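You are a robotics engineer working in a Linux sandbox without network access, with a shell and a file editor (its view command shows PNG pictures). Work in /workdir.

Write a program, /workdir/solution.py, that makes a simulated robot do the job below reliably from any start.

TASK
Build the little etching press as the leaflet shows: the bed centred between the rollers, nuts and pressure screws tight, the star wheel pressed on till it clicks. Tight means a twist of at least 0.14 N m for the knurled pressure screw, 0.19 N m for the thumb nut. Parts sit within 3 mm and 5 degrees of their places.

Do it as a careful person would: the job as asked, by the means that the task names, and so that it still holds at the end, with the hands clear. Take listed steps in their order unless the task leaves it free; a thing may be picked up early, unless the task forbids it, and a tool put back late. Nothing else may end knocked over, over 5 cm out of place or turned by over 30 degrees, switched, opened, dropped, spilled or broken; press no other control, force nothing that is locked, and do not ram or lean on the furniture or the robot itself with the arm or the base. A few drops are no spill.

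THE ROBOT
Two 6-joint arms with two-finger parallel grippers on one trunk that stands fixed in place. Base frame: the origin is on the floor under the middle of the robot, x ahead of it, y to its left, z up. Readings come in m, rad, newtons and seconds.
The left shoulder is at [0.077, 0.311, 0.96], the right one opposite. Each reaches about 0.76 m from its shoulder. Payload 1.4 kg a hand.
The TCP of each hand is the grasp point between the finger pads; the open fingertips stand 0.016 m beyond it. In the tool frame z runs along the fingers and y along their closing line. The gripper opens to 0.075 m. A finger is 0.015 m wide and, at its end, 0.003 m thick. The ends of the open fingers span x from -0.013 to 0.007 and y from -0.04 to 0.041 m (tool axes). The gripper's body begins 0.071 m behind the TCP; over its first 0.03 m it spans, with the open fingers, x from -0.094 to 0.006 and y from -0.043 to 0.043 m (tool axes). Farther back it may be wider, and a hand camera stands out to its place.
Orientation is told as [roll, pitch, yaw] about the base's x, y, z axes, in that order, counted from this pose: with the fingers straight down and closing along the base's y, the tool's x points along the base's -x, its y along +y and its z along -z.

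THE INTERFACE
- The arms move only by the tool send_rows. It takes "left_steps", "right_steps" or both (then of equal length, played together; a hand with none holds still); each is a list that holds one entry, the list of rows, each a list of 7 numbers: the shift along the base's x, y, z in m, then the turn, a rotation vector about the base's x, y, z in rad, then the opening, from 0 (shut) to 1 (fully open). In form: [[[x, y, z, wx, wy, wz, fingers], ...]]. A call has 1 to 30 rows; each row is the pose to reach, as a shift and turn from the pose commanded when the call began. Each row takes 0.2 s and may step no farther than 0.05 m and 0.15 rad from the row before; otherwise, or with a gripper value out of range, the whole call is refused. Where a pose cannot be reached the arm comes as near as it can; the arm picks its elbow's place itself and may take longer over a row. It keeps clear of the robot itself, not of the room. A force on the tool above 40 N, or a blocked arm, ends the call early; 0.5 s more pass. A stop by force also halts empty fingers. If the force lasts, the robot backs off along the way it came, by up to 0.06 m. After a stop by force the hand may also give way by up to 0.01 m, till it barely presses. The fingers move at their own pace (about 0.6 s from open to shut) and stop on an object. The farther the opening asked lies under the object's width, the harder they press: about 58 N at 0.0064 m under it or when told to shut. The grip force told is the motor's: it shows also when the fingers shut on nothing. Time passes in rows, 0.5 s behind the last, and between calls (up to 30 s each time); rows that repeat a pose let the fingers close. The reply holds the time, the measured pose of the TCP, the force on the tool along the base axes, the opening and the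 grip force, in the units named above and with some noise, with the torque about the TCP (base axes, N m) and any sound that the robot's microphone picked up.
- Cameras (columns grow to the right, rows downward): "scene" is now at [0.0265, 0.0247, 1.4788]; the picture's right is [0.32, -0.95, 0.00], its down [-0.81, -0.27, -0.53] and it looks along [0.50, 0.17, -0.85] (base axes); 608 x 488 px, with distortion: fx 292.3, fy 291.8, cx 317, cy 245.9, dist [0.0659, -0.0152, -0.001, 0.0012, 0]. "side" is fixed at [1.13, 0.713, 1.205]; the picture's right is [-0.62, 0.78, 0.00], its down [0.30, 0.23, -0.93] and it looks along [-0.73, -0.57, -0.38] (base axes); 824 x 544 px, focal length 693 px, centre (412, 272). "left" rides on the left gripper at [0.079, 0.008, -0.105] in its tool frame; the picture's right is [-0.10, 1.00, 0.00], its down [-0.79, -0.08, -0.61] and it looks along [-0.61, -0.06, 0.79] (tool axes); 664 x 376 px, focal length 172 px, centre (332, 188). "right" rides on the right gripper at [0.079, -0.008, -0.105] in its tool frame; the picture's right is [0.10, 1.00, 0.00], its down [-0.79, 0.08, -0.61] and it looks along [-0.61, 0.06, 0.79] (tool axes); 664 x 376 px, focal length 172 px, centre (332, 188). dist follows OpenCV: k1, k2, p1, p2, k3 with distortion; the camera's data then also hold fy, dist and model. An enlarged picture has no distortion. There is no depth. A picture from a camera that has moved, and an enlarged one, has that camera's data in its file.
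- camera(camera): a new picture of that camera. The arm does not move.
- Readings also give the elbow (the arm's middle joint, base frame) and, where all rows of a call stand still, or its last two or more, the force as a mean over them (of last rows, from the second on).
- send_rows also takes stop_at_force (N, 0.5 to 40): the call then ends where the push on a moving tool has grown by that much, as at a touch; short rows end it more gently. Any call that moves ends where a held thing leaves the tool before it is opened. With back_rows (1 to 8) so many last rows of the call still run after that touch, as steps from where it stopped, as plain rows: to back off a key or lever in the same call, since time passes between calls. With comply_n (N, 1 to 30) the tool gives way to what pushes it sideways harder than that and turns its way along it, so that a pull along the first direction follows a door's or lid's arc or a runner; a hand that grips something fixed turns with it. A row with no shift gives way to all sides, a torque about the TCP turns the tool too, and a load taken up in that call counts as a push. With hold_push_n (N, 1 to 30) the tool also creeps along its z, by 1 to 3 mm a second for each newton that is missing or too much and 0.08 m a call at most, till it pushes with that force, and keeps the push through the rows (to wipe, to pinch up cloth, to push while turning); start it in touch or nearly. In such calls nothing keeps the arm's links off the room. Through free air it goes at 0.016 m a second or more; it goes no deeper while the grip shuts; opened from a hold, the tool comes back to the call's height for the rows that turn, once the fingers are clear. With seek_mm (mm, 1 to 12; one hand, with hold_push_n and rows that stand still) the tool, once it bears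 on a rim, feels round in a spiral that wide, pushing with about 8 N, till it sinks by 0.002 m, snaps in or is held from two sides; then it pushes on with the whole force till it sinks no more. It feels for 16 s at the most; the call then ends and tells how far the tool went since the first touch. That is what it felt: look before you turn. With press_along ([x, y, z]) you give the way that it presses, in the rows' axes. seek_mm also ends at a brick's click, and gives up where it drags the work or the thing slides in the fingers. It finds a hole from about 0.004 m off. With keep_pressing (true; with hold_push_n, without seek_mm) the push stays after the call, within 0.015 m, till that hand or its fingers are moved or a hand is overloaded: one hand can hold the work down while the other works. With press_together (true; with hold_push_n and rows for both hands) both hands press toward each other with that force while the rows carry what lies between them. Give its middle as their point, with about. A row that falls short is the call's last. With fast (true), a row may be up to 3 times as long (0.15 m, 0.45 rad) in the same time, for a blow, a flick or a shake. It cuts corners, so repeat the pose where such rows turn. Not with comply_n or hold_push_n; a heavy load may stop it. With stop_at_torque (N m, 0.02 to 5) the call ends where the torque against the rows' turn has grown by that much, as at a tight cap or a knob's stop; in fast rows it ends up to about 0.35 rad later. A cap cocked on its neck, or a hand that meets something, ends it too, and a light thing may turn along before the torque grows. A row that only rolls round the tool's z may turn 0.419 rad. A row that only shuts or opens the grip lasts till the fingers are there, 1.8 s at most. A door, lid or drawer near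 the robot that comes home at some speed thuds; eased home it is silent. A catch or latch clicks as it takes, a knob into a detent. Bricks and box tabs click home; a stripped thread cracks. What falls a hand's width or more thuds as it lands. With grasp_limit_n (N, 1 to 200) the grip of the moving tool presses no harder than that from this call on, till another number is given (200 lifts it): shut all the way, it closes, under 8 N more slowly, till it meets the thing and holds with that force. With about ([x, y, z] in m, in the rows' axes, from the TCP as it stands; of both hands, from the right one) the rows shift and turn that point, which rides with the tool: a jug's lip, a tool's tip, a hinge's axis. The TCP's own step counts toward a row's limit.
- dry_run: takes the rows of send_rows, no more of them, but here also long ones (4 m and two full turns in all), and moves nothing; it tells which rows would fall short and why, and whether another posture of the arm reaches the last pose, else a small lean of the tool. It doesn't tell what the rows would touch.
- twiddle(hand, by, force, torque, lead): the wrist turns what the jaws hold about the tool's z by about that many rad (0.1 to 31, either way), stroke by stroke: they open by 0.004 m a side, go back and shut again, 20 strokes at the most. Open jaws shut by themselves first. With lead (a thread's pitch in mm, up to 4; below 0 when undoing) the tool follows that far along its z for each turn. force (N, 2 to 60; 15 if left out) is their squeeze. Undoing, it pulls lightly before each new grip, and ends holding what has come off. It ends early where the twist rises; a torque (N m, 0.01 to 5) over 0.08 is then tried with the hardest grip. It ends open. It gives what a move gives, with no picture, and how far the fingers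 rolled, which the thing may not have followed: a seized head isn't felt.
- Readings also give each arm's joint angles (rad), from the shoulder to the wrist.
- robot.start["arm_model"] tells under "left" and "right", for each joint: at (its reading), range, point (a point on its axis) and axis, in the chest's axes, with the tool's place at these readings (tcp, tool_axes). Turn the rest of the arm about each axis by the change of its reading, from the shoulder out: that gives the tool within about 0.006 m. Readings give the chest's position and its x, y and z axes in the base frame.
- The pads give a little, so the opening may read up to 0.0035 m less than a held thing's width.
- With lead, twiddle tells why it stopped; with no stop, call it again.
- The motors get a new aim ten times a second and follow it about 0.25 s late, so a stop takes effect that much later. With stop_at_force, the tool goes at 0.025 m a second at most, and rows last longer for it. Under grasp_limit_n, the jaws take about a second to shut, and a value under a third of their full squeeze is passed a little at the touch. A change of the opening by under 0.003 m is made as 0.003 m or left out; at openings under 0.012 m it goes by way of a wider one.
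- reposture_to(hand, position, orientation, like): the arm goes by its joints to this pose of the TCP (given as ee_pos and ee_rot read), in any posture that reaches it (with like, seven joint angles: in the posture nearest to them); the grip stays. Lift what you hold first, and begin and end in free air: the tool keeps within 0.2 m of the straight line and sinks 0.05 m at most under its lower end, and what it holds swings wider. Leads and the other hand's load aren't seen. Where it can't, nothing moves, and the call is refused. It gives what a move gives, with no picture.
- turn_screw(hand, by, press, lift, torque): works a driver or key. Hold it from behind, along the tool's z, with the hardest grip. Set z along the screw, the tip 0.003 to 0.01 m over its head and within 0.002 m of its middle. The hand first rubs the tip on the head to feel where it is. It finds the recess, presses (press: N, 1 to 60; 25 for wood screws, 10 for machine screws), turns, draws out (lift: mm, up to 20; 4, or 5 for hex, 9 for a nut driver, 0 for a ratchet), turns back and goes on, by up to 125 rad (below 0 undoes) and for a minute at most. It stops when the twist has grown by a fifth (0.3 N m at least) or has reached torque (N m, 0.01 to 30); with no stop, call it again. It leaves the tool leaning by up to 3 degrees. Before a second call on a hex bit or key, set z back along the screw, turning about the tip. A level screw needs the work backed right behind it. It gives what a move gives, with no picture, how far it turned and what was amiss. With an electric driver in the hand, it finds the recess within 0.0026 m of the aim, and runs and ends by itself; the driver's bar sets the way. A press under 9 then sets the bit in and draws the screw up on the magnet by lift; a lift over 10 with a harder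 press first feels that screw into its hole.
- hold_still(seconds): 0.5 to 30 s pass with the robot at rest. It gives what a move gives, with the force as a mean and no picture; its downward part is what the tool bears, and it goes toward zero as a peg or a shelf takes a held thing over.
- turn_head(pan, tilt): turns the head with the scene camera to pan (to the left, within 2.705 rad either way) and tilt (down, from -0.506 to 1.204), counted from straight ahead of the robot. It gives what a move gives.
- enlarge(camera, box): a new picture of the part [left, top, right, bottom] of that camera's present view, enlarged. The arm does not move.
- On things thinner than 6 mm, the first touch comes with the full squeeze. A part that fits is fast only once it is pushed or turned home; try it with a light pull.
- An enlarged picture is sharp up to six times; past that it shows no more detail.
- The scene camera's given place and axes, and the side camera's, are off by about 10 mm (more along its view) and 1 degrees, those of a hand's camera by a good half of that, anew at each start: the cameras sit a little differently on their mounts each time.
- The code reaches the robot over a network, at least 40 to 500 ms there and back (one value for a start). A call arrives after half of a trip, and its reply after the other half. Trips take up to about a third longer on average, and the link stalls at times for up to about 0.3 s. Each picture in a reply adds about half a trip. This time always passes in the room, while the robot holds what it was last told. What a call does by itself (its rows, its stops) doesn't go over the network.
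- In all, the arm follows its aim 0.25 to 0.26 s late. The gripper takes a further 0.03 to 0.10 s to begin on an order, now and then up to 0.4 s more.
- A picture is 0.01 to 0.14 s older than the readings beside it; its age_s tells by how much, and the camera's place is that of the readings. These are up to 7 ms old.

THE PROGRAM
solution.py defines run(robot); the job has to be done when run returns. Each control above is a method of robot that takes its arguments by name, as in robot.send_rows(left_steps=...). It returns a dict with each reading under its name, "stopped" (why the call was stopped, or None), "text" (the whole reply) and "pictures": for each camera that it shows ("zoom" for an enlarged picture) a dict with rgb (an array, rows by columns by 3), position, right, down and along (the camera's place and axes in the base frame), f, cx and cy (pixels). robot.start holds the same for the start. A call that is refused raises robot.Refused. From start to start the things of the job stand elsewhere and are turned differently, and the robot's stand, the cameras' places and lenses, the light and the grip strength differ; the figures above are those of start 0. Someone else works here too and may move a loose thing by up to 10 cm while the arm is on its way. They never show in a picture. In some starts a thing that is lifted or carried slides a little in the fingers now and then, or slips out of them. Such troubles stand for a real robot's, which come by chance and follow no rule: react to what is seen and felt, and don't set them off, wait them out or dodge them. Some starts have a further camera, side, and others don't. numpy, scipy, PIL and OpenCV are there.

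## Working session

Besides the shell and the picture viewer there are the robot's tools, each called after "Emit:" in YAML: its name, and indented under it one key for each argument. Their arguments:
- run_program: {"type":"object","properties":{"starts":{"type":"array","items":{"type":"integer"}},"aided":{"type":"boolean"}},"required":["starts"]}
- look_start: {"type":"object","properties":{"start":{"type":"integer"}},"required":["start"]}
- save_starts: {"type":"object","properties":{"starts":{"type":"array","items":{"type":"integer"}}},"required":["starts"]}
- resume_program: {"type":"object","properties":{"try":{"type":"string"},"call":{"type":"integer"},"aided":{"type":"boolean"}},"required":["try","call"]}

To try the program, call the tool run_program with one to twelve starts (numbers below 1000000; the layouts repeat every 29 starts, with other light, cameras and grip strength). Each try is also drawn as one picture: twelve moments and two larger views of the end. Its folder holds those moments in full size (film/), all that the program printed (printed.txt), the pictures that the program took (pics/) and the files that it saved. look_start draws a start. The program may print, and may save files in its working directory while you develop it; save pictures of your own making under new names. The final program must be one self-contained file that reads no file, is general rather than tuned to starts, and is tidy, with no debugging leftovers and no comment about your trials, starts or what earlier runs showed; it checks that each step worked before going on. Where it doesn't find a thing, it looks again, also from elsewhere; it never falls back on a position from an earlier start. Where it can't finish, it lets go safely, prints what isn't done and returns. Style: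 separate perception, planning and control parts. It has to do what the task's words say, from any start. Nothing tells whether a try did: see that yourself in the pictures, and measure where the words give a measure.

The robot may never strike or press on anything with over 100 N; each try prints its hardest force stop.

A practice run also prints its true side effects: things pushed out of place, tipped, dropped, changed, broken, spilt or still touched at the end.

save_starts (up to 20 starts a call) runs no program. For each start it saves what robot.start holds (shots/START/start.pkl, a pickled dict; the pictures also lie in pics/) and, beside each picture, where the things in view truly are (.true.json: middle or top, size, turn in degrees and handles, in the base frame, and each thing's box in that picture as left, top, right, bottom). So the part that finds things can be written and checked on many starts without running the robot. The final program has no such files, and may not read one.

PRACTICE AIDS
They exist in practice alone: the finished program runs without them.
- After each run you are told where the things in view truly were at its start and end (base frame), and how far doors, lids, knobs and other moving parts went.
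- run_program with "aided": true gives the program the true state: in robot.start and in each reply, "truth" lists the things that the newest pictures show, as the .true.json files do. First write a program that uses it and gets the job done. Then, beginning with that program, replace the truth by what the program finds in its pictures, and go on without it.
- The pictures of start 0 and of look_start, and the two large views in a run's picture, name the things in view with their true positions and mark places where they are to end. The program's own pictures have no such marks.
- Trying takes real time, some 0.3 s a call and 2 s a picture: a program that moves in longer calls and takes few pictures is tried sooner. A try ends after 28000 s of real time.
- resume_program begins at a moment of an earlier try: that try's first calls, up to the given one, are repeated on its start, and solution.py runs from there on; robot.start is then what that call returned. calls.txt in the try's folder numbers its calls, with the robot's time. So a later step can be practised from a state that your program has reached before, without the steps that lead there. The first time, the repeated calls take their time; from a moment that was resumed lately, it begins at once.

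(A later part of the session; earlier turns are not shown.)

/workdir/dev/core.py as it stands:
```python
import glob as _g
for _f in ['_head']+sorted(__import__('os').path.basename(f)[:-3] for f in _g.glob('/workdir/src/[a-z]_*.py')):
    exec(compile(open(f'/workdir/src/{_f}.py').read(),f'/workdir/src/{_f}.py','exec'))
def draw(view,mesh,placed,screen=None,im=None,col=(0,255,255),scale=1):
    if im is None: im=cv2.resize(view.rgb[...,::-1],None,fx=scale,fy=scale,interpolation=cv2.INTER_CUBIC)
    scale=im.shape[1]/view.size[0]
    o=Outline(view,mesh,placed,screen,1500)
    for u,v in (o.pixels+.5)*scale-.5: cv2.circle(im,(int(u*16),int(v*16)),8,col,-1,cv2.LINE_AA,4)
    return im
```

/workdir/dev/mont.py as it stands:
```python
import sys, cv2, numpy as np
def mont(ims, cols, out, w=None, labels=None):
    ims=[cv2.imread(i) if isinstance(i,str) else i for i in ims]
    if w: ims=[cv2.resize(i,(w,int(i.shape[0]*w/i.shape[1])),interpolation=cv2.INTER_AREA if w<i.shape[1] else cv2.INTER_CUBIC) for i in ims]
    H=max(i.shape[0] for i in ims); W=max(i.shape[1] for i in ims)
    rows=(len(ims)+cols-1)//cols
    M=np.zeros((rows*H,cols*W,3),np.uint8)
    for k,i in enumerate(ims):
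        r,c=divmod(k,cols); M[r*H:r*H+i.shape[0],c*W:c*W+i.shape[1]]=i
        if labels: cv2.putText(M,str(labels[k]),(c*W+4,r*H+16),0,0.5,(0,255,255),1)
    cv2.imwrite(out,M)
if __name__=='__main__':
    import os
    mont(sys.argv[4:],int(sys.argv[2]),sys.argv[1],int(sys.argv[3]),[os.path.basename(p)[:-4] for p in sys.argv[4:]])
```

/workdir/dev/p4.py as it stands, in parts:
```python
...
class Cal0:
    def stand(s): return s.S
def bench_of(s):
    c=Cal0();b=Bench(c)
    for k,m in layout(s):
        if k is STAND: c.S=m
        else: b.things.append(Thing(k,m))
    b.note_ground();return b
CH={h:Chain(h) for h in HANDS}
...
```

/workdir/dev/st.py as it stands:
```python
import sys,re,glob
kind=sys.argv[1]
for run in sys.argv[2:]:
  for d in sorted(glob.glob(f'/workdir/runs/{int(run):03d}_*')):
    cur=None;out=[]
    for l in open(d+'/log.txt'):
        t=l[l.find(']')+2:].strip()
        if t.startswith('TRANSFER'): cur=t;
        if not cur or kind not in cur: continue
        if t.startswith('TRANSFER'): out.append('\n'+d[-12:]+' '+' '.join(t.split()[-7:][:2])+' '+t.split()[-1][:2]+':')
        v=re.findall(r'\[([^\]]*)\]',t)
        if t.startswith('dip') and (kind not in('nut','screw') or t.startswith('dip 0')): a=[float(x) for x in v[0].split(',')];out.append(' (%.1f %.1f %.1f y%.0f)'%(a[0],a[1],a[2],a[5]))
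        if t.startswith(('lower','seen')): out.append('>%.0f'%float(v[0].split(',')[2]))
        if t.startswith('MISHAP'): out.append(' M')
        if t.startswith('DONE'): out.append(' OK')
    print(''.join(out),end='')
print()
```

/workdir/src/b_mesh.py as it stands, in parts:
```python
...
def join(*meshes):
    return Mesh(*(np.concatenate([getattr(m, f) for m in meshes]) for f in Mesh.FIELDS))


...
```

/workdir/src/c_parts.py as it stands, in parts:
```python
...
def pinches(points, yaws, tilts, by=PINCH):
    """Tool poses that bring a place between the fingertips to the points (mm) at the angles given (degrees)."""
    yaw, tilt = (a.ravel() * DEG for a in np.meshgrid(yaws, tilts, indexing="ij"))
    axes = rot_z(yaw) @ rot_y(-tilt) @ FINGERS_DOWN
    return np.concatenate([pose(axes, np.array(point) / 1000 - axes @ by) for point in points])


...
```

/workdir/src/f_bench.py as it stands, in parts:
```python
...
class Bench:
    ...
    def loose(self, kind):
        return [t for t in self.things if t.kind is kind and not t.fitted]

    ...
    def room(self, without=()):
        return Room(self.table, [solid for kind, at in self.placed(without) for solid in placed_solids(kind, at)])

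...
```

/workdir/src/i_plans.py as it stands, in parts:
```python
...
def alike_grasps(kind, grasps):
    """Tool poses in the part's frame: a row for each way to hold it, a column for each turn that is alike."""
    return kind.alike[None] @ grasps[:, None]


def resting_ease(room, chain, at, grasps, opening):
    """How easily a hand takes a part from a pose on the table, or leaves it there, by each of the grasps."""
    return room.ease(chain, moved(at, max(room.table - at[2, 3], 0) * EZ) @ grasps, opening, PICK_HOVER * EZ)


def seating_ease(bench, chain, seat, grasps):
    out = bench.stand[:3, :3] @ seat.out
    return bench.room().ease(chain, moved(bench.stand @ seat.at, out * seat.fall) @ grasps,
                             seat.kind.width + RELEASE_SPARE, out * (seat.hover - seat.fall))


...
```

```bash
cd /workdir; cat src/h_room.py src/i_plans.py
```

```text
# ======================================================================================
# Planning: how much room the arm has
# ======================================================================================
def finger_balls():
    """Balls (x, y, z, radius in mm) that fill a finger whose inner face is at y = 0."""
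    heights, backs, halves = (-52, -39, -19, 1, 14.4), (-92, -60, -38, -19, -5), (10.5, 8, 4.4, 2.5, 1.6)
    balls = []
    for z in (14.4, 10, 5, -1, -8, -17, -27, -39, -52):
        radius, back = np.interp(z, heights, halves), np.interp(z, heights, backs)
        count = int((7 - back) / max(1.4 * radius, 6.5)) + 1
        balls += [(x, radius + 0.05 * (14 - z), z, radius) for x in np.linspace(back + radius, 7 - radius, count)]
    return np.array(balls) / 1000


FINGER_BALLS = finger_balls()
BODY_BALLS = np.array([(x, y, -77, 11) for x in np.linspace(-81, -6, 6) for y in (-34, 34)]
                      + [(x, y, -70, 5) for x in (-90, 1) for y in np.linspace(-38, 38, 11)]
                      + [(x, y, -77, 11) for x in (-81, -6) for y in (-17, 0, 17)]
                      + [(-44, 0, z, 34) for z in (-100, -135, -170)] + [(-76, 0, -100, 19)]
                      + [(x, 3, -120, 9) for x in np.linspace(-2, 62, 6)] + [(87, 9, -119, 22)]) / 1000
LINK_BALLS = ((2, np.array([(x, 0, 60, 42) for x in (60, 110, 160, 205, 245)]) / 1000),
              (3, np.array([(0, 0, -37, 42), (50, 0, -74, 36), (75, 0, -74, 36)]) / 1000))
STEADY_ELBOW = 1.0


def hand_balls(hand, width):
    one = FINGER_BALLS + [0, width / 2, 0, 0]
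    return np.concatenate([one, one * [1, -1, 1, 1], BODY_BALLS * [1, side_of(hand), 1, 1]])


def solid_balls(solids):
    """Balls that roughly fill the solids."""
    balls = []
    for frame, half, grown in solids:
        half = half + [grown, grown, 0]
        radius = max(half.min(), 0.006)
        lines = [np.linspace(-1, 1, int(h / radius) + 1) * (h - radius) if h > radius else [0] for h in half]
        balls += [np.r_[apply(frame, p), radius] for p in itertools.product(*lines)]
    return np.array(balls)


def placed_solids(kind, at):
    return [(at @ frame, half, grown) for frame, half, grown in kind.solids]


def gaps(points, solid):
    frame, half, grown = solid
    over = np.abs((points - frame[:3, 3]) @ frame[:3, :3]) - half
    across = np.hypot(*np.maximum(over[:, :2], 0).T) + np.minimum(over[:, :2].max(1), 0) - grown
    return np.hypot(np.maximum(across, 0), np.maximum(over[:, 2], 0)) + np.minimum(np.maximum(across, over[:, 2]), 0)


class Room:
    """The table's height and the solids on it."""
    FAR = 0.03

    def __init__(self, table, solids):
        self.table, self.solids = table, solids

    def gap(self, centres, radii):
        """For each set of balls the least gap to a solid, up to FAR."""
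        points, radii = centres.reshape(-1, 3), np.broadcast_to(radii, centres.shape[:-1]).ravel()
        least = np.full(len(points), self.FAR)
        low, high = points.min(0) - 0.07, points.max(0) + 0.07
        for solid in self.solids:
            frame, half, grown = solid
            extent = np.abs(frame[:3, :3]) @ (half + [grown, grown, 0])
            if (frame[:3, 3] + extent < low).any() or (frame[:3, 3] - extent > high).any():
                continue
            near = np.flatnonzero(points[:, 2] - radii < frame[2, 3] + extent[2] + self.FAR)
            least[near] = np.minimum(least[near], gaps(points[near], solid) - radii[near])
        return least.reshape(centres.shape[:-1]).min(-1)

    def clearance(self, chain, q, balls):
        """For each posture the gap of the arm, with these balls on its tool, to the solids and to the table."""
        links = chain.links(q)
        groups = [(links[-1], balls)] + [(links[k], some) for k, some in LINK_BALLS]
        centres = np.concatenate([apply(m, some[:, :3]) for m, some in groups], -2)
        radii = np.concatenate([some[:, 3] for _, some in groups])
        return self.gap(centres, radii), (centres[..., 2] - radii).min(-1) - self.table

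    def ease(self, chain, tools, width, way, ample=0.005):
        """From 0 (impossible) to 1: how freely the hand gets to each tool pose by the shift way, backwards."""
        flat, balls = tools.reshape(-1, 4, 4), hand_balls(chain.hand, width)
        ends = [chain.joints(moved(flat, way * share)) for share in (0, 1)]
        result = np.clip(np.min([np.minimum(chain.margin(q) / 0.25, (q[:, 2] - JOINT_LOW[2]) / STEADY_ELBOW)
                                 for q in ends], 0), 0, 1) ** 0.5
        for share in np.linspace(0, 1, int(norm(way) / 0.008) + 2):
            left = np.flatnonzero(result > 0)
            if len(left):
                beside, under = self.clearance(chain, chain.joints(moved(flat[left], way * share)), balls)
                result[left] = np.minimum(result[left], np.clip(beside / ample, 0, 1) * (under > -0.001))
        return result.reshape(tools.shape[:-2])

    def route(self, chain, start, goal, balls):
        """Postures from start to goal, over the things on the table."""
        best = None
        for height in self.table + np.array([0, 0.08, 0.14, 0.2, 0.24, 0.28, 0.32]):
            path = densified(chain, [start, raised(chain, start, height), raised(chain, goal, height), goal], 0.008)
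            gap = np.minimum(*self.clearance(chain, path, balls))
            run = np.arange(len(path)) * 0.008
            wanted = np.minimum(0.022, np.minimum(gap[0] + 0.25 * run, gap[-1] + 0.25 * run[::-1])) - 0.002
            spare = (gap - wanted).min()
            if best is None or spare > best[0] + 0.001:
                best = spare, path
            if spare >= 0:
                break
        return best[1]


def raised(chain, q, height):
    """The posture with the tool lifted to a height, drawn in and leaning outward as far as that takes."""
    tool = chain.tool(q)
    if tool[2, 3] >= height:
        return q
    outward = rot_z(chain.bearing(tool[:3, 3]))
    lean, back = (a.ravel() for a in np.meshgrid(np.arange(5) * 0.12, np.arange(25) * 0.01))
    places = np.r_[tool[:2, 3], height] - back[:, None] * outward[:, 0]
    postures = chain.joints(pose(outward @ rot_y(-lean) @ outward.T @ tool[:3, :3], places))
    return postures[np.argmin(back + 0.15 * lean + 10 * np.maximum(0.08 - chain.margin(postures), 0))]


def path_lengths(chain, path):
    """The length run up to each posture; a turn of the tool by 3 rad counts as 1 m."""
    tools = chain.tool(path)
    distance, angle = apart(tools[:-1], tools[1:])
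    return np.r_[0, np.cumsum(np.maximum(distance, angle / 3) + 1e-9)]


def resampled(path, run, marks):
    return np.stack([np.interp(marks, run, joint) for joint in np.transpose(path)], -1)


def densified(chain, postures, step):
    """Evenly spaced postures on the straight lines, in joint space, through those given."""
    fine = resampled(postures, np.arange(len(postures)), np.linspace(0, len(postures) - 1, 20 * len(postures) - 19))
    run = path_lengths(chain, fine)
    return resampled(fine, run, np.linspace(0, run[-1], int(run[-1] / step) + 2))
# ======================================================================================
# Planning: where to look from, how to hold a part and where to put it down
# ======================================================================================
def tool_axes(yaw, tilt, roll=0.0):
    return rot_z(yaw) @ rot_y(-tilt) @ rot_x(roll) @ FINGERS_DOWN


def parked(chain):
    """A posture beside the work, out of the other arm's way and out of the head's sight."""
    s = side_of(chain.hand)
    return chain.joints(pose(tool_axes(s * 55 * DEG, 15 * DEG), (0.22, s * 0.52, 1.03)))


def viewpoints(chain, mount, room, target, ranges, lowest):
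    """All postures of a coarse grid from which the hand's camera has the target between the open fingers."""
    yaw, tilt, roll, away = (a.ravel() for a in np.meshgrid(np.arange(-80, 81, 16) * DEG, np.arange(0, 71, 10) * DEG,
                                                           np.arange(-30, 31, 15) * DEG, ranges))
    axes = tool_axes(chain.bearing(target) + yaw, tilt, roll)
    places = target - away[:, None] * (axes @ unit([-0.25, 0, 1])) - axes @ mount[:3, 3]
    q = chain.joints(pose(axes, places))
    q = q[(chain.margin(q) > 0.15) & (places[:, 2] > lowest)]
    if not len(q):
        return q
    beside, under = room.clearance(chain, q, hand_balls(chain.hand, FULL_OPENING) + [0, 0, 0, 0.02])
    return q[(beside > 0.025) & (under > 0.03)]


def lookout(bench, chain, mount, target):
    """A posture from which the hand's camera has a steep and free view of a point on the table, or None."""
    q = viewpoints(chain, mount, bench.room(), target, (0.22, 0.28, 0.35), bench.table + 0.08)
    if not len(q):
        return None
    sights = (chain.tool(q) @ mount)[:, :3, 3] - target
    free = bench.room().gap(target + sights[:, None] * np.linspace(0.1, 0.8, 20)[:, None], 0.0)
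    worth = sights[:, 2] / np.linalg.norm(sights, axis=1) + 15 * free
    return q[worth.argmax()] if free[worth.argmax()] > 0 else None


def varied(postures, start, count):
    """Some of the postures that differ most, in an order that makes for short ways from the start."""
    spans = np.linalg.norm(postures[:, None] - postures, axis=2)
    chosen = [int(spans.mean(1).argmin())]
    while len(chosen) < min(count, len(postures)):
        chosen.append(int(spans[chosen].min(0).argmax()))
    tours = ([start] + [postures[k] for k in order] for order in itertools.permutations(chosen))
    return min(tours, key=lambda tour: np.abs(np.diff(tour, axis=0)).max(1).sum())[1:]


class Seat:
    """A part's place in the stand's frame, and the straight way there along the part's own z.

    way: how far out (mm) that way begins, where the part may first touch, and where the fit gets close.
    slack: the shifts (mm) and turns (degrees), in the stand's axes, that may stay when it sets out.
    fall: how far it may be left to slide down by itself where the hand can't follow."""

    def __init__(self, kind, at, way, slack, fall=0):
        self.kind, self.at, self.slack, self.out = kind, at, slack, at[:3, 2]
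        self.upright = self.out[2] > 0.5
        self.hover, self.entry, self.throat, self.fall = np.r_[way, fall] / 1000


ROLLER_SLACK = (0.7, 0.6, 2), (0.8, 20, 0.6)
THREAD_SLACK = (0.4, 0.4, 1.5), (1.2, 1.2, 20)
BED_SEAT = Seat(BED, mm(0, 0, 89.7), (88, 60, 59), ((1, 0.5, 2), (1.5, 0.8, 0.35)))
LEFT_SCREW, RIGHT_SCREW = (Seat(SCREW, mm(0, y, 148.3), (27, 17.7, 17), THREAD_SLACK) for y in (59, -59))
LEAFLET = (
    [Seat(DRIVE_ROLLER, mm(0, 0, 71.7), (97, 86, 77), ROLLER_SLACK, fall=12)],
    [BED_SEAT],
    [Seat(PRESSURE_ROLLER, mm(0, 0, 113.6), (55, 44, 35), ROLLER_SLACK)],
    [Seat(BLOCK, mm(0, y, 119.5), (40, 30.2, 24.5), ((0.6, 0.6, 2), (2, 2, 2))) for y in (59, -59)],
    [Seat(BRIDGE, mm(0, y, 150), (32, 20, 19.3), ((0.45, 0.45, 1.5), (2, 1, 0.5))) for y in (59, -59)],
    [Seat(NUT, mm(44, y, 161.8), (20, 9, 8), THREAD_SLACK) for y in (59, -59)],
    [Seat(NUT, mm(-44, y, 161.8), (20, 9, 8), THREAD_SLACK) for y in (59, -59)],
    [LEFT_SCREW],
    [RIGHT_SCREW],
    [Seat(WHEEL, mm(0, -70, 71.7) @ UPRIGHT, (32, 20.3, 19.5), ((0.5, 1.5, 0.5), (1.5, 20, 1.5)))])
PICK_HOVER, TURN_HOVER = 0.04, 0.022
PICK_SPARE, RELEASE_SPARE, TURN_SPARE = 0.016, 0.008, 0.012
FEASIBLE = 0.15
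BRACE_POINT, FINGERTIP = np.array([0, 0.066, 0.048]), np.array([0.001, 0, 0.0145])


def alike_grasps(kind, grasps):
    """Tool poses in the part's frame: a row for each way to hold it, a column for each turn that is alike."""
    return kind.alike[None] @ grasps[:, None]


def resting_ease(room, chain, at, grasps, opening):
    """How easily a hand takes a part from a pose on the table, or leaves it there, by each of the grasps."""
    return room.ease(chain, moved(at, max(room.table - at[2, 3], 0) * EZ) @ grasps, opening, PICK_HOVER * EZ)


def seating_ease(bench, chain, seat, grasps):
    out = bench.stand[:3, :3] @ seat.out
    return bench.room().ease(chain, moved(bench.stand @ seat.at, out * seat.fall) @ grasps,
                             seat.kind.width + RELEASE_SPARE, out * (seat.hover - seat.fall))


def seating_turn(bench, chain, seat, grip):
    """Of the turns in which a held part may sit the easiest; for a nut or a screw, with room to turn it on."""
    kind = seat.kind
    eases = seating_ease(bench, chain, seat, kind.alike @ inverse(grip))
    if kind in (NUT, SCREW):
        eases = eases * (1 + np.min([np.roll(eases, k) for k in range(1, 5)], 0))
    log('bring ease', float(eases.max()))
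    return kind.alike[middling(eases)]


def merits(grasps):
    """Of two ways to hold a part, that near its middle and with the more upright fingers is the better."""
    off = np.linalg.norm(apply(grasps, PINCH[None])[:, 0, :2], axis=1)
    return 1 - 6 * (off - off.min()) - 0.3 * np.abs(np.arccos(-grasps[:, 2, 2]) - 15 * DEG)


def jointly(*eases):
    least = np.min(eases, 0)
    return (least > FEASIBLE) * (least + 0.2 * np.mean(eases, 0))


def middling(eases):
    """The index of the best of a ring of values; of equal ones, that with the best neighbours."""
    around = sum(np.roll(eases, k) / (1 + abs(k)) for k in range(-4, 5))
    return int((eases + 0.02 * around).argmax())


class Transfer:
    """One hand takes a thing by a grasp, and brings it to a seat or else to a spot on the table."""

    def __init__(self, worth, hand, thing, grasp, seat=None, spot=None, makeshift=False):
        self.worth, self.hand, self.thing, self.grasp = worth, hand, thing, grasp
        self.seat, self.spot, self.makeshift = seat, spot, makeshift
        self.opening = MAKESHIFT_GRASPS[thing.kind][1] if makeshift else thing.kind.width + PICK_SPARE


def best_of(transfers):
    return max((t for t in transfers if t.worth > 0), key=lambda t: t.worth, default=None)


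def direct_transfer(bench, chains, seats):
    """The easiest way to fill one of the seats without putting the part down between, or None."""
    kind, options = seats[0].kind, []
    grasps = alike_grasps(kind, kind.grasps)
    for hand, chain in chains.items():
        puts = [seating_ease(bench, chain, seat, grasps).max(1) for seat in seats]
        for thing in bench.loose(kind) if np.max(puts) > FEASIBLE else ():
            take = resting_ease(bench.room(), chain, thing.at, grasps, kind.width + PICK_SPARE)
            for seat, put in zip(seats, puts):
                worth = jointly(take.max(1), put) * merits(kind.grasps)
                k = worth.argmax()
                options.append(Transfer(worth[k], hand, thing, grasps[k, middling(take[k])], seat))
    return best_of(options)


def regrasp(bench, chains, thing, at):
    """The easiest way to take hold of a fitted part that is at a pose, or None."""
    kind, options = thing.kind, []
    grasps = alike_grasps(kind, kind.grasps)
    for hand, chain in chains.items():
        take = resting_ease(bench.room([thing]), chain, at, grasps, kind.width + PICK_SPARE)
        worth = jointly(take.max(1)) * merits(kind.grasps)
        k = worth.argmax()
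        options.append(Transfer(worth[k], hand, thing, grasps[k, middling(take[k])]))
    return best_of(options)


def free_spots(bench, thing, count=24):
    """Poses, well spread over the ground that the kit covers, in which the thing would lie clear of the rest."""
    kind, room = thing.kind, bench.room([thing])
    grid = np.array([(x, y, bench.table) for x in np.arange(0.2, 0.66, 0.02) for y in np.arange(-0.4, 0.6, 0.02)])
    grid = grid[bench.covers(grid) & (room.gap(grid[:, None], min(kind.radius, 0.035)) > 0.025)]
    chosen = [int(np.linalg.norm(grid - [0.36, bench.stand[1, 3], bench.table], axis=1).argmin())] if len(grid) else []
    while 0 < len(chosen) < min(count, len(grid)):
        chosen.append(int(np.linalg.norm(grid[:, None] - grid[chosen], axis=2).min(1).argmax()))
    balls, height = solid_balls(kind.solids), -kind.bounds[:, 2].min()
    yaws = np.arange(0, max(YAW_GUESSES[kind]) + 1, 30) * DEG
    spots = [flat_pose(x, y, z + height, yaw) for x, y, z in grid[chosen] for yaw in yaws]
    return [spot for spot in spots if room.gap(apply(spot, balls[:, :3]), balls[:, 3]) > 0.015]


def aside_spot(bench, chain, thing, grasp, width):
    """The spot at which a hand most easily leaves what it holds; for want of a better, where that came from."""
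    spots, room = [thing.at] + (free_spots(bench, thing) if thing.kind is not SCREW else []), bench.room()
    eases = [resting_ease(room, chain, spot, thing.kind.alike @ grasp, width + RELEASE_SPARE).max() for spot in spots]
    return spots[int(np.argmax(eases))]


def best_few(worths, count=10):
    order = np.argsort(-worths)
    good = order[worths[order] > 0]
    return good[::max(1, len(good) // count)] if len(good) > 3 * count else good[:count]


def staging_transfer(bench, chains, seats):
    """A way to move a part to where some hand can take it for one of the seats, or None."""
    kind, options = seats[0].kind, []
    proper, finals = alike_grasps(kind, kind.grasps), {}
    for hand, chain in chains.items():
        put = np.max([seating_ease(bench, chain, seat, proper).max(1) for seat in seats], 0)
        rows = best_few(jointly(put) * merits(kind.grasps))
        if len(rows):
            finals[hand] = proper[rows], put[rows], merits(kind.grasps)[rows]
    ways = [(False, kind.grasps, kind.width + PICK_SPARE)]
    if kind in MAKESHIFT_GRASPS:
        ways.append((True, *MAKESHIFT_GRASPS[kind]))
    for (makeshift, singles, opening), thing, hand in itertools.product(ways, bench.loose(kind), HANDS):
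        if makeshift and best_of(options) and best_of(options).worth > 0.5:
            break
        room, grasps = bench.room([thing]), alike_grasps(kind, singles)
        take = resting_ease(room, chains[hand], thing.at, grasps, opening)
        rows = best_few(jointly(take.max(1)) * merits(singles))
        for spot in free_spots(bench, thing) if len(rows) else ():
            later = max((jointly(resting_ease(room, chains[h], spot, g, kind.width + PICK_SPARE).max(1), put) * merit).max()
                        for h, (g, put, merit) in finals.items()) if finals else 0
            if later > 0:
                leave = resting_ease(room, chains[hand], spot, grasps[rows], opening).max(1)
                worth = jointly(take[rows].max(1), leave) * merits(singles)[rows] * later
                worth *= (1 - 0.3 * norm(spot[:3, 3] - thing.at[:3, 3])) * (0.6 if makeshift else 1)
                k = rows[worth.argmax()]
                options.append(Transfer(worth.max(), hand, thing, grasps[k, middling(take[k])], None, spot, makeshift))
    return best_of(options)


def relay_transfer(bench, chains, seats):
    """For the left screw, which only the left hand can reach: the right hand stands it in the right bridge."""
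    return direct_transfer(bench, chains, [RIGHT_SCREW]) if seats == [LEFT_SCREW] else None


def heading(tool):
    """The direction, seen from above, in which the fingers of a leaning hand point."""
    return math.atan2(-tool[0, 1], tool[1, 1])


class Stroke:
    """The swing of a hand about an upright thread: a grasp, and the headings from which and to which it goes."""
    STEP = 5 * DEG

    def __init__(self, bench, chain, thing, at, drop, grasps):
        self.hand, self.worth = chain.hand, 0.0
        yaws = chain.bearing(at[:3, 3]) + np.arange(-22, 23) * self.STEP
        tools = pose(rot_z(yaws), at[:3, 3] - drop * EZ)[None] @ grasps[:, None]
        eases = bench.room([thing]).ease(chain, tools, thing.kind.width + TURN_SPARE, drop * EZ, 0.0025)
        hovers = chain.margin(chain.joints(moved(tools, (drop + TURN_HOVER) * EZ))) > 0.1
        for grasp, ease, hover in zip(grasps, eases, hovers):
            for least in (0.8, 0.65, 0.5, 0.35, 0.2):
                edges = np.flatnonzero(np.diff(np.r_[0, ease > least, 0]))
                for first, after in edges.reshape(-1, 2):
                    worth = (after - 1 - first) * self.STEP * least * hover[(first + after - 1) // 2]
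                    if worth > self.worth:
                        self.worth, self.grasp, self.begin, self.end = worth, grasp, yaws[after - 1], yaws[first]

    def tools(self, at, yaws, deeper=0.0):
        return pose(rot_z(yaws), at[:3, 3]) @ shift(deeper) @ self.grasp


def swing(begin, end, step):
    """Angles from begin to end, no more than step apart, easing in and out."""
    count = int(abs(end - begin) / step) + 2
    speeds = np.minimum(np.minimum(np.arange(1, count + 1), np.arange(count, 0, -1)) / 2, 1)
    return begin + (end - begin) * np.cumsum(speeds) / speeds.sum()


def brace(bench, chain):
    """The tool pose in which the shut fingers best bear against the stand's side, across from the wheel."""
    yaw, tilt, spin = (a.ravel() * DEG for a in np.meshgrid(np.arange(-90, 1, 10), np.arange(20, 81, 10),
                                                            np.arange(-90, 91, 30)))
    axes = tool_axes(yaw, tilt) @ rot_z(spin)
    out = bench.stand[:3, 1]
    tools = bench.stand @ pose(axes, BRACE_POINT - axes @ FINGERTIP)
    worth = bench.room().ease(chain, moved(tools, 0.009 * out), 0.0, 0.03 * out) * (0.2 - tools[:, :3, 2] @ out)
    return tools[worth.argmax()] if worth.max() > 0.03 else None
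```

```bash
cd /workdir; cat dev/harness.py; cat dev/exp.py; cat dev/p4.py; cat dev/ed.py; cat dev/lg.sh
```

```text
"""dev only: logging of fits, state snapshots for resume_program"""
import core,os,pickle,io,time,json,sys
from core import *
LOG=[None];N=[0];T0=time.time();ROBOT=[None]
def log(*a):
    if a==(None,): return
    if LOG[0] is None: LOG[0]=open('log.txt','a')
    r=ROBOT[0]
    print(f'[{r.calls if r else 0:4d} {r.t if r else 0:6.1f} {time.time()-T0:4.0f}]',*[np.round(x,2).tolist() if isinstance(x,np.ndarray) else f'{x:.3f}' if isinstance(x,float) else x for x in a],file=LOG[0],flush=True)
core.log=log
SEEN={}
def watch(T):
    for t in T:
        if t['name'] in ('press stand','press bed'):
            v=np.r_[np.array(t['centre'])*1000,t['yaw']];o=SEEN.get(t['name'])
            if (o is None or np.abs(v-o).max()>1.5) and (t['name']=='press stand' or abs(v[2]-841)<2): log('MOVED',t['name'],v);SEEN[t['name']]=v
class Abort(BaseException): pass
class Counted:
    def __init__(s,r,calls=0): s._r=r;s.calls=calls;s.t=r.start.get('time_s',0);s.start=r.start;s.Refused=r.Refused;s.truth=r.start.get('truth')
    def __getattr__(s,n):
        f=getattr(s._r,n)
        def g(**k):
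            out=f(**k);s.calls+=1;s.t=out.get('time_s',s.t)
            if out.get('truth') is not None: s.truth=out['truth'];watch(s.truth)
            if out.get('stopped'): log('STOP',out['stopped'])
            for l in out.get('text','').split('\n') if n!='enlarge' else ():
                if l and not l.startswith(('left','right','time_s','chest','head pan')) and not out.get('stopped'): log('TEXT',l[:200])
            odd=[k for k in out if not k.startswith(('left','right','time_s','chest','head pan','text','pictures','stopped','truth'))]
            return out
        return g
def save(shot,mesh,placed,screen,tag,fit=None):
    os.makedirs('ov',exist_ok=True);N[0]+=1
    im=draw(shot,mesh,placed,screen);cv2.putText(im,tag,(4,im.shape[0]-8),0,.6,(255,255,255),2)
    cv2.imwrite(f'ov/{N[0]:04d}.jpg',im,[1,88]);return N[0]
_track=Eyes.track
def track(s,shot,mesh,predict,play,screen,sure=SURE):
    before=predict(s.calibration.state);f=_track(s,shot,mesh,predict,play,screen,sure)
    tag=f'{shot.name} {f.score:.2f} n{f.count} f{shot.f:.0f}'
    log('track',save(shot,mesh,f.placed,screen,tag),tag,'innov',(pose_twist(inverse(before)@f.placed)*1000).round(1),'resid',(pose_twist(inverse(predict(s.calibration.state))@f.placed)*1000).round(1));return f
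Eyes.track=track
_lying=Eyes.lying
def lying(s,shot,kind,guesses,radius,without=(),*a,**k):
    r=_lying(s,shot,kind,guesses,radius,without,*a,**k)
    if shot.f>1000 or shot.name!='scene':
        tag=f'{shot.name} {kind.name} {r.score:.2f} e{r.evidence:.0f} f{shot.f:.0f}'
        log('lying',save(shot,kind.mesh,inverse(shot.camera)@r.at,shot.screen(s.bench,kind,r.at,without),tag),tag,(r.at[:3,3]*1000).round(1),'%.1f'%(yaw_of(r.at)/DEG))
    return r
Eyes.lying=lying
KINDS={k.name:k for k in PARTS+(STAND,HOLDER,CRADLE)}
SEATS=[s for g in LEAFLET for s in g]
def snapshot(obj,name):
    if name=='mishap': name+=str(ROBOT[0].calls);MISHAPS.append(len(obj.done))
    class P(pickle.Pickler):
        def persistent_id(s,o): return 'robot' if isinstance(o,Counted) else o.name if isinstance(o,Kind) else 'seat%d'%SEATS.index(o) if isinstance(o,Seat) else None
    with open(f'state_{name}.pkl','wb') as f: P(f).dump((ROBOT[0].calls,obj))
    log('SNAPSHOT',name,'call',ROBOT[0].calls)
    if MISHAPS.count(len(obj.done))>=3 or 'stop%s'%name in open('/workdir/dev/flags.txt').read().split(): raise Abort
MISHAPS=[]
def restore(path):
    class U(pickle.Unpickler):
        def persistent_load(s,i): return ROBOT[0] if i=='robot' else SEATS[int(i[4:])] if i.startswith('seat') else KINDS[i]
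    calls,obj=U(open(path,'rb')).load()
    if ROBOT[0]: ROBOT[0].calls=calls
    return obj
def wrap_robot(r): ROBOT[0]=Counted(r);return ROBOT[0]
def start_number(): return int(os.getcwd().split('start')[-1].split('_')[0])
def compare(bench):
    from layouts import layout
    L=layout(start_number());S=[m for k,m in L if k is STAND][0];W=S@inverse(bench.stand)
    log('stand err',(pose_twist(inverse(S)@bench.stand)*1000).round(1))
    for k,m in L:
        c=[W@t.at for t in bench.things if t.kind is k]
        if k is STAND: continue
        if not c: log('MISSING',k.name,m[:3,3]);continue
        a=min(c,key=lambda a:norm(apply(a,k.middle)-apply(m,k.middle)));log(' ',k.name,((apply(a,k.middle)-apply(m,k.middle))*1000).round(1),'%.1f'%(wrap(yaw_of(a)-yaw_of(m),math.pi)/DEG))
_closely=Eyes.closely
def closely(s,shot,mesh,at,spread,screen,radius):
    fits=[];_r=core.refine
    def refine(*a,**k): fits.append(_r(*a,**k));return fits[-1]
    core.refine=refine
    try: r=_closely(s,shot,mesh,at,spread,screen,radius)
    finally: core.refine=_r
    f=max(fits,key=lambda f:f.score);name=[k.name for k in KINDS.values() if k.mesh is mesh]
    tag=f'{shot.name} {name[0] if name else ""} {f.score:.2f} n{f.count} f{shot.f:.0f}'
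    log('close',save(shot,mesh,f.placed if r is None else inverse(shot.camera)@r,screen,tag),tag,None if r is None else (pose_twist(inverse(at)@r)*1000).round(1));return r
Eyes.closely=closely
def resumed():
    """the snapshot named in /workdir/dev/resume.txt, if this run begins later than time 0"""
    if ROBOT[0].start.get('time_s',0)<1: return None
    path=open('/workdir/dev/resume.txt').read().strip();log('RESUME',path);return restore(path)
_follow=Arm.follow
def follow(s,postures,opening=None,lead=0.0,free=True,hold=1,**o):
    q0=s.q;r=_follow(s,postures,opening,lead,free,hold,**o);f=lambda v:' '.join('%5.0f'%x for x in v*1000)
    with open('moves.txt','a') as F: print(ROBOT[0].calls,s.hand[0],len(postures),int(free),'q',f(s.q),'| step',f(postures[-1]-q0),'| err',f(s.q-postures[-1]),'| bias',f(s.bias),file=F)
    return r
Arm.follow=follow

def truth(w,arm,seat,tag):
    r=ROBOT[0]
    if r.start.get('truth') is None and r.truth is None or tag not in open('/workdir/dev/flags.txt').read().split(): return
    at=w.bench.stand@seat.at;w.eyes.shot_of(arm,seat.kind,at,.012)
    T=[t for t in (r.truth or []) if seat.kind.name.split()[-1] in t['name'] and norm(np.array(t['centre'])-apply(at,seat.kind.middle))<.04 and 'holder' not in t['name']]
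    log('TRUTH',tag,[(t['centre'],t['yaw'],t['tilt']) for t in T],'F',arm.force,'M',arm.moment,'w %.4f'%arm.width,arm.reply[arm.hand+'_grasp_force'])
core.truth=truth

def rel(arm,seat,turn,stand,h=0): return (pose_twist(inverse(stand@seat.at@shift(z=h))@arm.tool@arm.grip@inverse(turn))*1000).round(1)
core.rel=rel

core.snapshot=snapshot;core.compare=compare
def main(robot):
    robot=wrap_robot(robot);old=resumed()
    if old is not None:
        def init(s,r): s.__dict__.update(old.__dict__)
        core.Builder.__init__=init
    try:
        if 'exp' in open('/workdir/dev/flags.txt').read().split():
            import exp;return exp.main(old)
        core.run(robot)
    except Abort: log('ABORT')
    except Exception:
        import traceback;log(traceback.format_exc());raise
from harness import *
def main(old):
    b=Builder(ROBOT[0]);w=b.worker;w.prepare()
    for seats in (LEAFLET[5],):
        arm,seat=b.fetch(seats);turn=w.bring(arm,seat);stand=w.seen_stand(arm)
        for n,(far,method) in enumerate(itertools.product((1.5,-1.5,2.2,-2.2,1.2,-1.2),('sweep','seek','shake'))):
            deep=unit((arm.tool@w.calibration.mount(arm.hand))[:3,2]*[1,1,0])
            stand=w.line_up(arm,seat,turn,stand,deep*far/1000);dip_onto_thread(w,arm,seat,turn,stand)
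            stand=w.sight(arm,seat,stand);log('EXP',method,far,'before',rel(arm,seat,turn,stand)[:3])
            point=arm.grip[:3,3];base=arm.tool
            if method=='sweep':
                for lean in (1,-1):
                    arm.press(moved(base,lean*.003*deep-.001*EZ),point,2*lean*deep-2*EZ,6)
                    stand=w.sight(arm,seat,stand);log('EXP    ',lean,rel(arm,seat,turn,stand)[:3],arm.force)
            elif method=='shake':
                t=np.arange(1,25);side=np.cross(EZ,deep)
                xs=np.interp(t,[0,6,18,24],[0,1,-1,0]);ys=np.where(t%4<2,1,-1)*(t<23)
                for part in (slice(0,7),slice(7,19)):
                    qs=np.array([arm.chain.joints(moved(base,.003*x*deep+.0005*y*side-.001*EZ)) for x,y in zip(xs[part],ys[part])])
                    arm.follow(qs,lead=np.array([arm.bend(q,point,1.5*x*deep+1*y*side-2*EZ) for q,x,y in zip(qs,xs[part],ys[part])]),free=False)
                    stand=w.sight(arm,seat,stand);log('EXP    ',rel(arm,seat,turn,stand)[:3],arm.force)
            else:
                try:
                    arm._play([arm.command]*3,[0]*3,hold_push_n=4,seek_mm=3,press_along=[0,0,-1]);log('EXPTEXT',arm.reply['text'][:0]);arm._anchor()
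                except Exception as e: log('EXP',e)
                stand=w.sight(arm,seat,stand);log('EXP    ',rel(arm,seat,turn,stand)[:3],arm.force)
            w.draw_back(arm,seat,stand);stand=w.seen_stand(arm)
from layouts import *;import time,sys
class Cal0:
    def stand(s): return s.S
def bench_of(s):
    c=Cal0();b=Bench(c)
    for k,m in layout(s):
        if k is STAND: c.S=m
        else: b.things.append(Thing(k,m))
    b.note_ground();return b
CH={h:Chain(h) for h in HANDS}
if __name__=='__main__':
  for s in map(int,sys.argv[1:]):
    b=bench_of(s);line=[]
    for g in LEAFLET:
        seats=list(g);k=g[0].kind
        while seats and b.loose(k):
            t=direct_transfer(b,CH,seats)
            if not t:
                t0=time.time();t=staging_transfer(b,CH,seats)
                if t:
                    line.append(f'{k.name[-6:]} {t.hand[0]}{"*"*t.makeshift} {t.worth:.2f} ({t.spot[0,3]:.2f},{t.spot[1,3]:.2f}) {time.time()-t0:.0f}s');t.thing.at=t.spot;t=direct_transfer(b,CH,seats)
            if t: th,seat=t.thing,t.seat
            else: th,seat=b.loose(k)[0],seats[0];line.append('FAIL '+k.name)
            th.at,th.fitted=seat.at,True;seats.remove(seat)
    print(s,' | '.join(line),flush=True)
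def sub(f,a,b,n=1):
    p=f'/workdir/src/{f}.py' if not f.endswith('.py') else f
    s=open(p).read();assert s.count(a)>=1,('MISSING',f,a);assert n==0 or s.count(a)==n,(f,a,s.count(a));open(p,'w').write(s.replace(a,b))
def block(f,start,end,b):
    """replace from the text start up to (not including) the text end"""
    p=f'/workdir/src/{f}.py' if not f.endswith('.py') else f
    s=open(p).read();assert s.count(start)==1,(f,start,s.count(start));i=s.index(start);j=len(s) if end is None else s.index(end,i+1)
    open(p,'w').write(s[:i]+b+s[j:])
#!/bin/bash
# lg.sh RUN START regex : compact log lines
d=$(ls -d /workdir/runs/$(printf %03d $((10#$1)))_start$2 | head -1)
sed 's/^\[ *\([0-9]*\) *\([0-9]*\)[.0-9]* *[0-9]*\]/\1 \2s/' $d/log.txt | grep -E "${3:-.}" | cut -c1-${4:-170}
```

```bash
cd /workdir; cat dev/off.py
```

```text
from harness import *;import glob
from PIL import Image
from mont import mont
class R: calls=0;t=0
ROBOT[0]=R()
def load(f):
    j=json.load(open(f));j['rgb']=np.array(Image.open(f[:-5]+'.png').convert('RGB'));return j
def run_dir(r,s): return f'/workdir/runs/{r:03d}_start{s}'
def pic_of(r,s,call):
    d=run_dir(r,s);n=[int(l.split()[0]) for l in open(d+'/calls.txt') if l.split() and l.split()[0].isdigit() and ('enlarge' in l)]
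    fs=sorted((f for f in glob.glob(d+'/pics/*_zoom.json') if not f.endswith('true.json')),key=lambda f:int(os.path.basename(f).split('_')[0]))
    assert len(n)==len(fs),(len(n),len(fs))
    return load(fs[n.index(call)])
def state(r,s,name): os.chdir('/tmp');return restore(run_dir(r,s)+f'/state_{name}.pkl')
def show(items,cols=2,w=700):
    fs=[]
    for k,im in enumerate(items): fs.append(f'/tmp/s{k}.jpg');cv2.imwrite(fs[-1],im)
    mont(fs,cols,'/workdir/dev/v/a.png',w,list(range(len(fs))))
```

```bash
cd /workdir; python - <<'E'
import numpy as np
for s in (0,1,9,17,13,20):
    B={'l':[],'r':[]}
    for l in open(f'runs/039_start{s}/moves.txt'):
        B[l.split()[1]].append([float(x) for x in l.split('bias')[1].split()])
    for h in 'lr':
        b=np.array(B[h]);print(s,h,np.percentile(b,2,0),np.percentile(b,98,0))
E
cd dev; ./lg.sh 39 13 'TRANSFER|bring ease|MISHAP|SNAPSHOT|DONE' 150 | tail -22; python st.py screw 39 | tail -30
```

```text
0 l [ -1. -10.  -7. -12. -12.  -2.] [11.    8.   17.   12.52  6.   11.  ]
0 r [-1. -7. -7. -6. -5. -1.] [12.    5.   14.   11.86 11.    7.  ]
1 l [-1. -5. -4. -4. -5. -4.] [3.   1.82 7.   9.   4.82 3.  ]
1 r [ -3.  -2. -16.  -5. -12.  -1.] [ 1.   12.   -0.96 15.    4.    4.  ]
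9 l [ -2.  -4. -18.  -6.  -2.  -2.] [ 1.  8.  1. 10.  5.  4.]
9 r [ -1.  -4.  -6. -10.  -7.  -2.] [ 5.  3.  5. 12.  7.  9.]
17 l [ -3.  -3. -10.  -6.  -3.  -4.] [ 2.  9.  6. 21.  4.  4.]
17 r [ -2.  -4.  -4. -14. -13.  -4.] [2.  4.  7.6 9.  5.  4. ]
13 l [ -4.   -4.  -13.7  -8.  -10.  -12. ] [ 0.  11.   5.  24.7  3.   3. ]
13 r [ -4.    0.   -8.  -30.8 -42.  -20.9] [15.  41.  26.  32.9 38.7 16. ]
20 l [ -9.  -1.  -3. -14. -35.  -5.] [ 7. 72.  9. 36.  3.  4.]
20 r [ 1.   -0.86  0.   -1.86 -0.86  0.14] [2.   2.   4.   2.86 1.   2.86]
950 1329s SNAPSHOT 10 call 950
950 1329s TRANSFER thumb nut right 0.668  None tilt 50.000
960 1346s bring ease 0.672
1071 1547s DONE thumb nut [-44.0, -59.0]
1074 1553s SNAPSHOT 11 call 1074
1074 1553s TRANSFER pressure screw right 0.657  None tilt 60.000
1084 1566s bring ease 1.107
1166 1667s TRANSFER pressure screw left 0.917  None tilt 60.000
1169 1678s MISHAP the pressure screw is not where it was
1169 1678s SNAPSHOT mishap1169 call 1169
1218 1819s TRANSFER pressure screw right 0.657  None tilt 60.000
1233 1839s bring ease 1.201
1397 2070s TRANSFER pressure screw left 0.917  None tilt 60.000
1412 2094s bring ease 2.000
1604 2405s DONE pressure screw [0.0, 59.0]
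1604 2405s SNAPSHOT 12 call 1604
1645 2539s MISHAP no pressure screw is in sight
1645 2539s SNAPSHOT mishap1645 call 1645
1696 2683s MISHAP no pressure screw is in sight
1696 2683s SNAPSHOT mishap1696 call 1696
1749 2824s MISHAP no pressure screw is in sight
1749 2824s SNAPSHOT mishap1749 call 1749

s/039_start0 pressure screw 55: (-0.2 0.3 14.7 y-35)>7 OK
s/039_start0 pressure screw 40: (-0.7 -0.3 10.7 y-12)>7 OK
s/039_start1 pressure screw 60: (0.4 -0.0 15.0 y-25)>8 OK
s/039_start1 pressure screw 45: (-0.7 -0.4 11.5 y50)>8 OK
/039_start13 pressure screw 60: (-3.5 -2.6 16.8 y-18)>17 (-4.6 -3.7 16.9 y-11)>18 (-0.1 -0.5 15.2 y18)>18 (5.7 7.9 8.4 y-4)>8
/039_start13 pressure screw 60: M
/039_start13 pressure screw 60: (5.1 -0.9 26.5 y120)>27 (9.0 4.6 25.0 y121)>27 (9.1 5.2 25.5 y70)>27 (-9.2 -0.7 13.5 y-186)>14 (-10.2 1.1 13.3 y-97)>13 (-1.3 -0.7 11.5 y-52)>7
/039_start13 pressure screw 60: (-0.8 0.1 17.0 y-12)>18 (0.3 -0.2 16.5 y13)>9 (-0.1 0.1 17.4 y22)>17 (-0.7 -0.2 17.7 y-5)>18 (0.8 -0.0 16.9 y23)>8 (-0.2 0.3 16.5 y6)>8 OK M M M
/039_start17 pressure screw 60: (0.4 -0.4 16.5 y23)>7 OK
/039_start17 pressure screw 60: (0.2 0.9 13.9 y2)>7 OK
s/039_start9 pressure screw 60: (1.7 1.6 18.4 y-17)>18 (-0.4 0.5 11.8 y-10)>8 OK
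s/039_start9 pressure screw 60: (-0.2 0.5 16.6 y3)>9 OK
```

```bash
cd /workdir/dev; cat > p6.py <<'E'
from p4 import *
T=np.arange(-10,81,5);G=pinches([(0,0,45)],(0,),T);g=alike_grasps(SCREW,G)
def rng(e): 
    k=T[e>FEASIBLE];return f'{k.min()}..{k.max()}' if len(k) else '-'
for s in range(29):
    b=bench_of(s)
    for grp in LEAFLET[:7]:
        for seat in grp:
            th=b.loose(seat.kind)[0];th.at,th.fitted=seat.at,True
    print(s,b.stand[:2,3].round(2),'pickR',[rng(resting_ease(b.room(),CH['right'],t.at,g,.045).max(1)) for t in b.loose(SCREW)],'pickL',[rng(resting_ease(b.room(),CH['left'],t.at,g,.045).max(1)) for t in b.loose(SCREW)],
      ' '.join(f'{h[0]}->{n} '+rng(seating_ease(b,CH[h],seat,g).max(1)) for h in HANDS for n,seat in (('L',LEFT_SCREW),('R',RIGHT_SCREW))),flush=True)
E
time python p6.py
```

```text
0 [0.42 0.13] pickR ['-10..65', '-10..65'] pickL ['-', '-'] l->L -10..80 l->R -10..80 r->L 40..80 r->R 25..80
1 [0.52 0.06] pickR ['-10..65', '-10..65'] pickL ['-', '-'] l->L -10..80 l->R 30..80 r->L 45..80 r->R 30..80
2 [0.51 0.08] pickR ['40..65', '30..65'] pickL ['-', '-'] l->L -10..80 l->R 25..80 r->L 45..80 r->R 30..80
3 [0.56 0.09] pickR ['-10..65', '25..65'] pickL ['-', '-'] l->L 30..80 l->R 35..80 r->L 60..80 r->R 40..80
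4 [0.48 0.04] pickR ['-10..65', '-10..65'] pickL ['-', '-'] l->L -10..80 l->R 25..80 r->L 35..80 r->R -10..80
5 [0.54 0.15] pickR ['45..65', '50..65'] pickL ['-', '-'] l->L -10..80 l->R 25..80 r->L 65..80 r->R 45..80
6 [0.44 0.03] pickR ['-10..65', '-10..65'] pickL ['-', '-'] l->L -10..80 l->R -10..80 r->L 30..80 r->R -10..80
7 [0.53 0.08] pickR ['-10..65', '-10..65'] pickL ['55..65', '-'] l->L -10..80 l->R 30..80 r->L 50..80 r->R 35..80
8 [ 0.5  -0.03] pickR ['-10..65', '-10..65'] pickL ['-', '-'] l->L 25..80 l->R 40..80 r->L 30..80 r->R -10..80
9 [0.58 0.08] pickR ['-10..65', '-10..65'] pickL ['60..65', '-'] l->L 30..80 l->R 40..80 r->L 55..80 r->R 45..80
10 [0.4  0.04] pickR ['-10..65', '-10..65'] pickL ['-', '-'] l->L -10..80 l->R -10..80 r->L 25..80 r->R -10..80
11 [0.49 0.1 ] pickR ['-10..65', '-10..65'] pickL ['-', '-'] l->L -10..80 l->R -10..80 r->L 45..80 r->R 30..80
12 [0.56 0.03] pickR ['25..65', '30..65'] pickL ['-', '-'] l->L 30..80 l->R 40..80 r->L 45..80 r->R 35..80
13 [0.62 0.14] pickR ['35..65', '40..65'] pickL ['-', '-'] l->L 35..80 l->R 40..80 r->L 80..80 r->R 55..80
14 [ 0.5  -0.01] pickR ['-10..65', '-10..65'] pickL ['-', '-'] l->L -10..80 l->R 35..80 r->L 30..80 r->R 20..80
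15 [0.45 0.09] pickR ['-10..65', '-10..65'] pickL ['-', '-'] l->L -10..80 l->R -10..80 r->L 40..80 r->R -10..80
16 [0.54 0.05] pickR ['-10..65', '-10..65'] pickL ['-', '-'] l->L 25..80 l->R 35..80 r->L 45..80 r->R 30..80
17 [ 0.58 -0.02] pickR ['40..65', '40..65'] pickL ['-', '-'] l->L 40..80 l->R 50..80 r->L 45..80 r->R 35..80
18 [0.54 0.15] pickR ['-10..65', '-10..65'] pickL ['-', '-'] l->L -10..80 l->R 25..80 r->L 60..80 r->R 45..80
19 [0.52 0.1 ] pickR ['25..65', '-10..65'] pickL ['-', '-'] l->L -10..80 l->R 25..80 r->L 50..80 r->R 35..80
20 [0.42 0.15] pickR ['-10..65', '-10..65'] pickL ['40..65', '55..65'] l->L -10..80 l->R -10..80 r->L 45..80 r->R 25..80
21 [0.55 0.04] pickR ['40..65', '40..65'] pickL ['-', '-'] l->L 25..80 l->R 35..80 r->L 45..80 r->R 35..80
22 [0.5  0.09] pickR ['-10..65', '-10..65'] pickL ['65..65', '-'] l->L -10..80 l->R 25..80 r->L 45..80 r->R 30..80
23 [0.52 0.13] pickR ['-10..65', '-10..65'] pickL ['-', '-'] l->L -10..80 l->R 25..80 r->L 55..80 r->R 40..80
24 [0.43 0.03] pickR ['-10..65', '-10..65'] pickL ['-', '-'] l->L -10..80 l->R -10..80 r->L 30..80 r->R -10..80
25 [0.57 0.05] pickR ['40..65', '40..65'] pickL ['-', '-'] l->L 30..80 l->R 40..80 r->L 50..80 r->R 35..80
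26 [0.59 0.08] pickR ['-10..65', '-10..65'] pickL ['-', '-'] l->L 30..80 l->R 40..80 r->L 60..80 r->R 45..80
27 [0.52 0.2 ] pickR ['-10..65', '-10..65'] pickL ['55..65', '60..65'] l->L -10..80 l->R -10..80 r->L 70..80 r->R 45..80
28 [0.43 0.15] pickR ['30..65', '35..65'] pickL ['-', '-'] l->L -10..80 l->R -10..80 r->L 45..80 r->R 30..80
real	0m8.521s
user	0m7.999s
sys	0m0.434s
```

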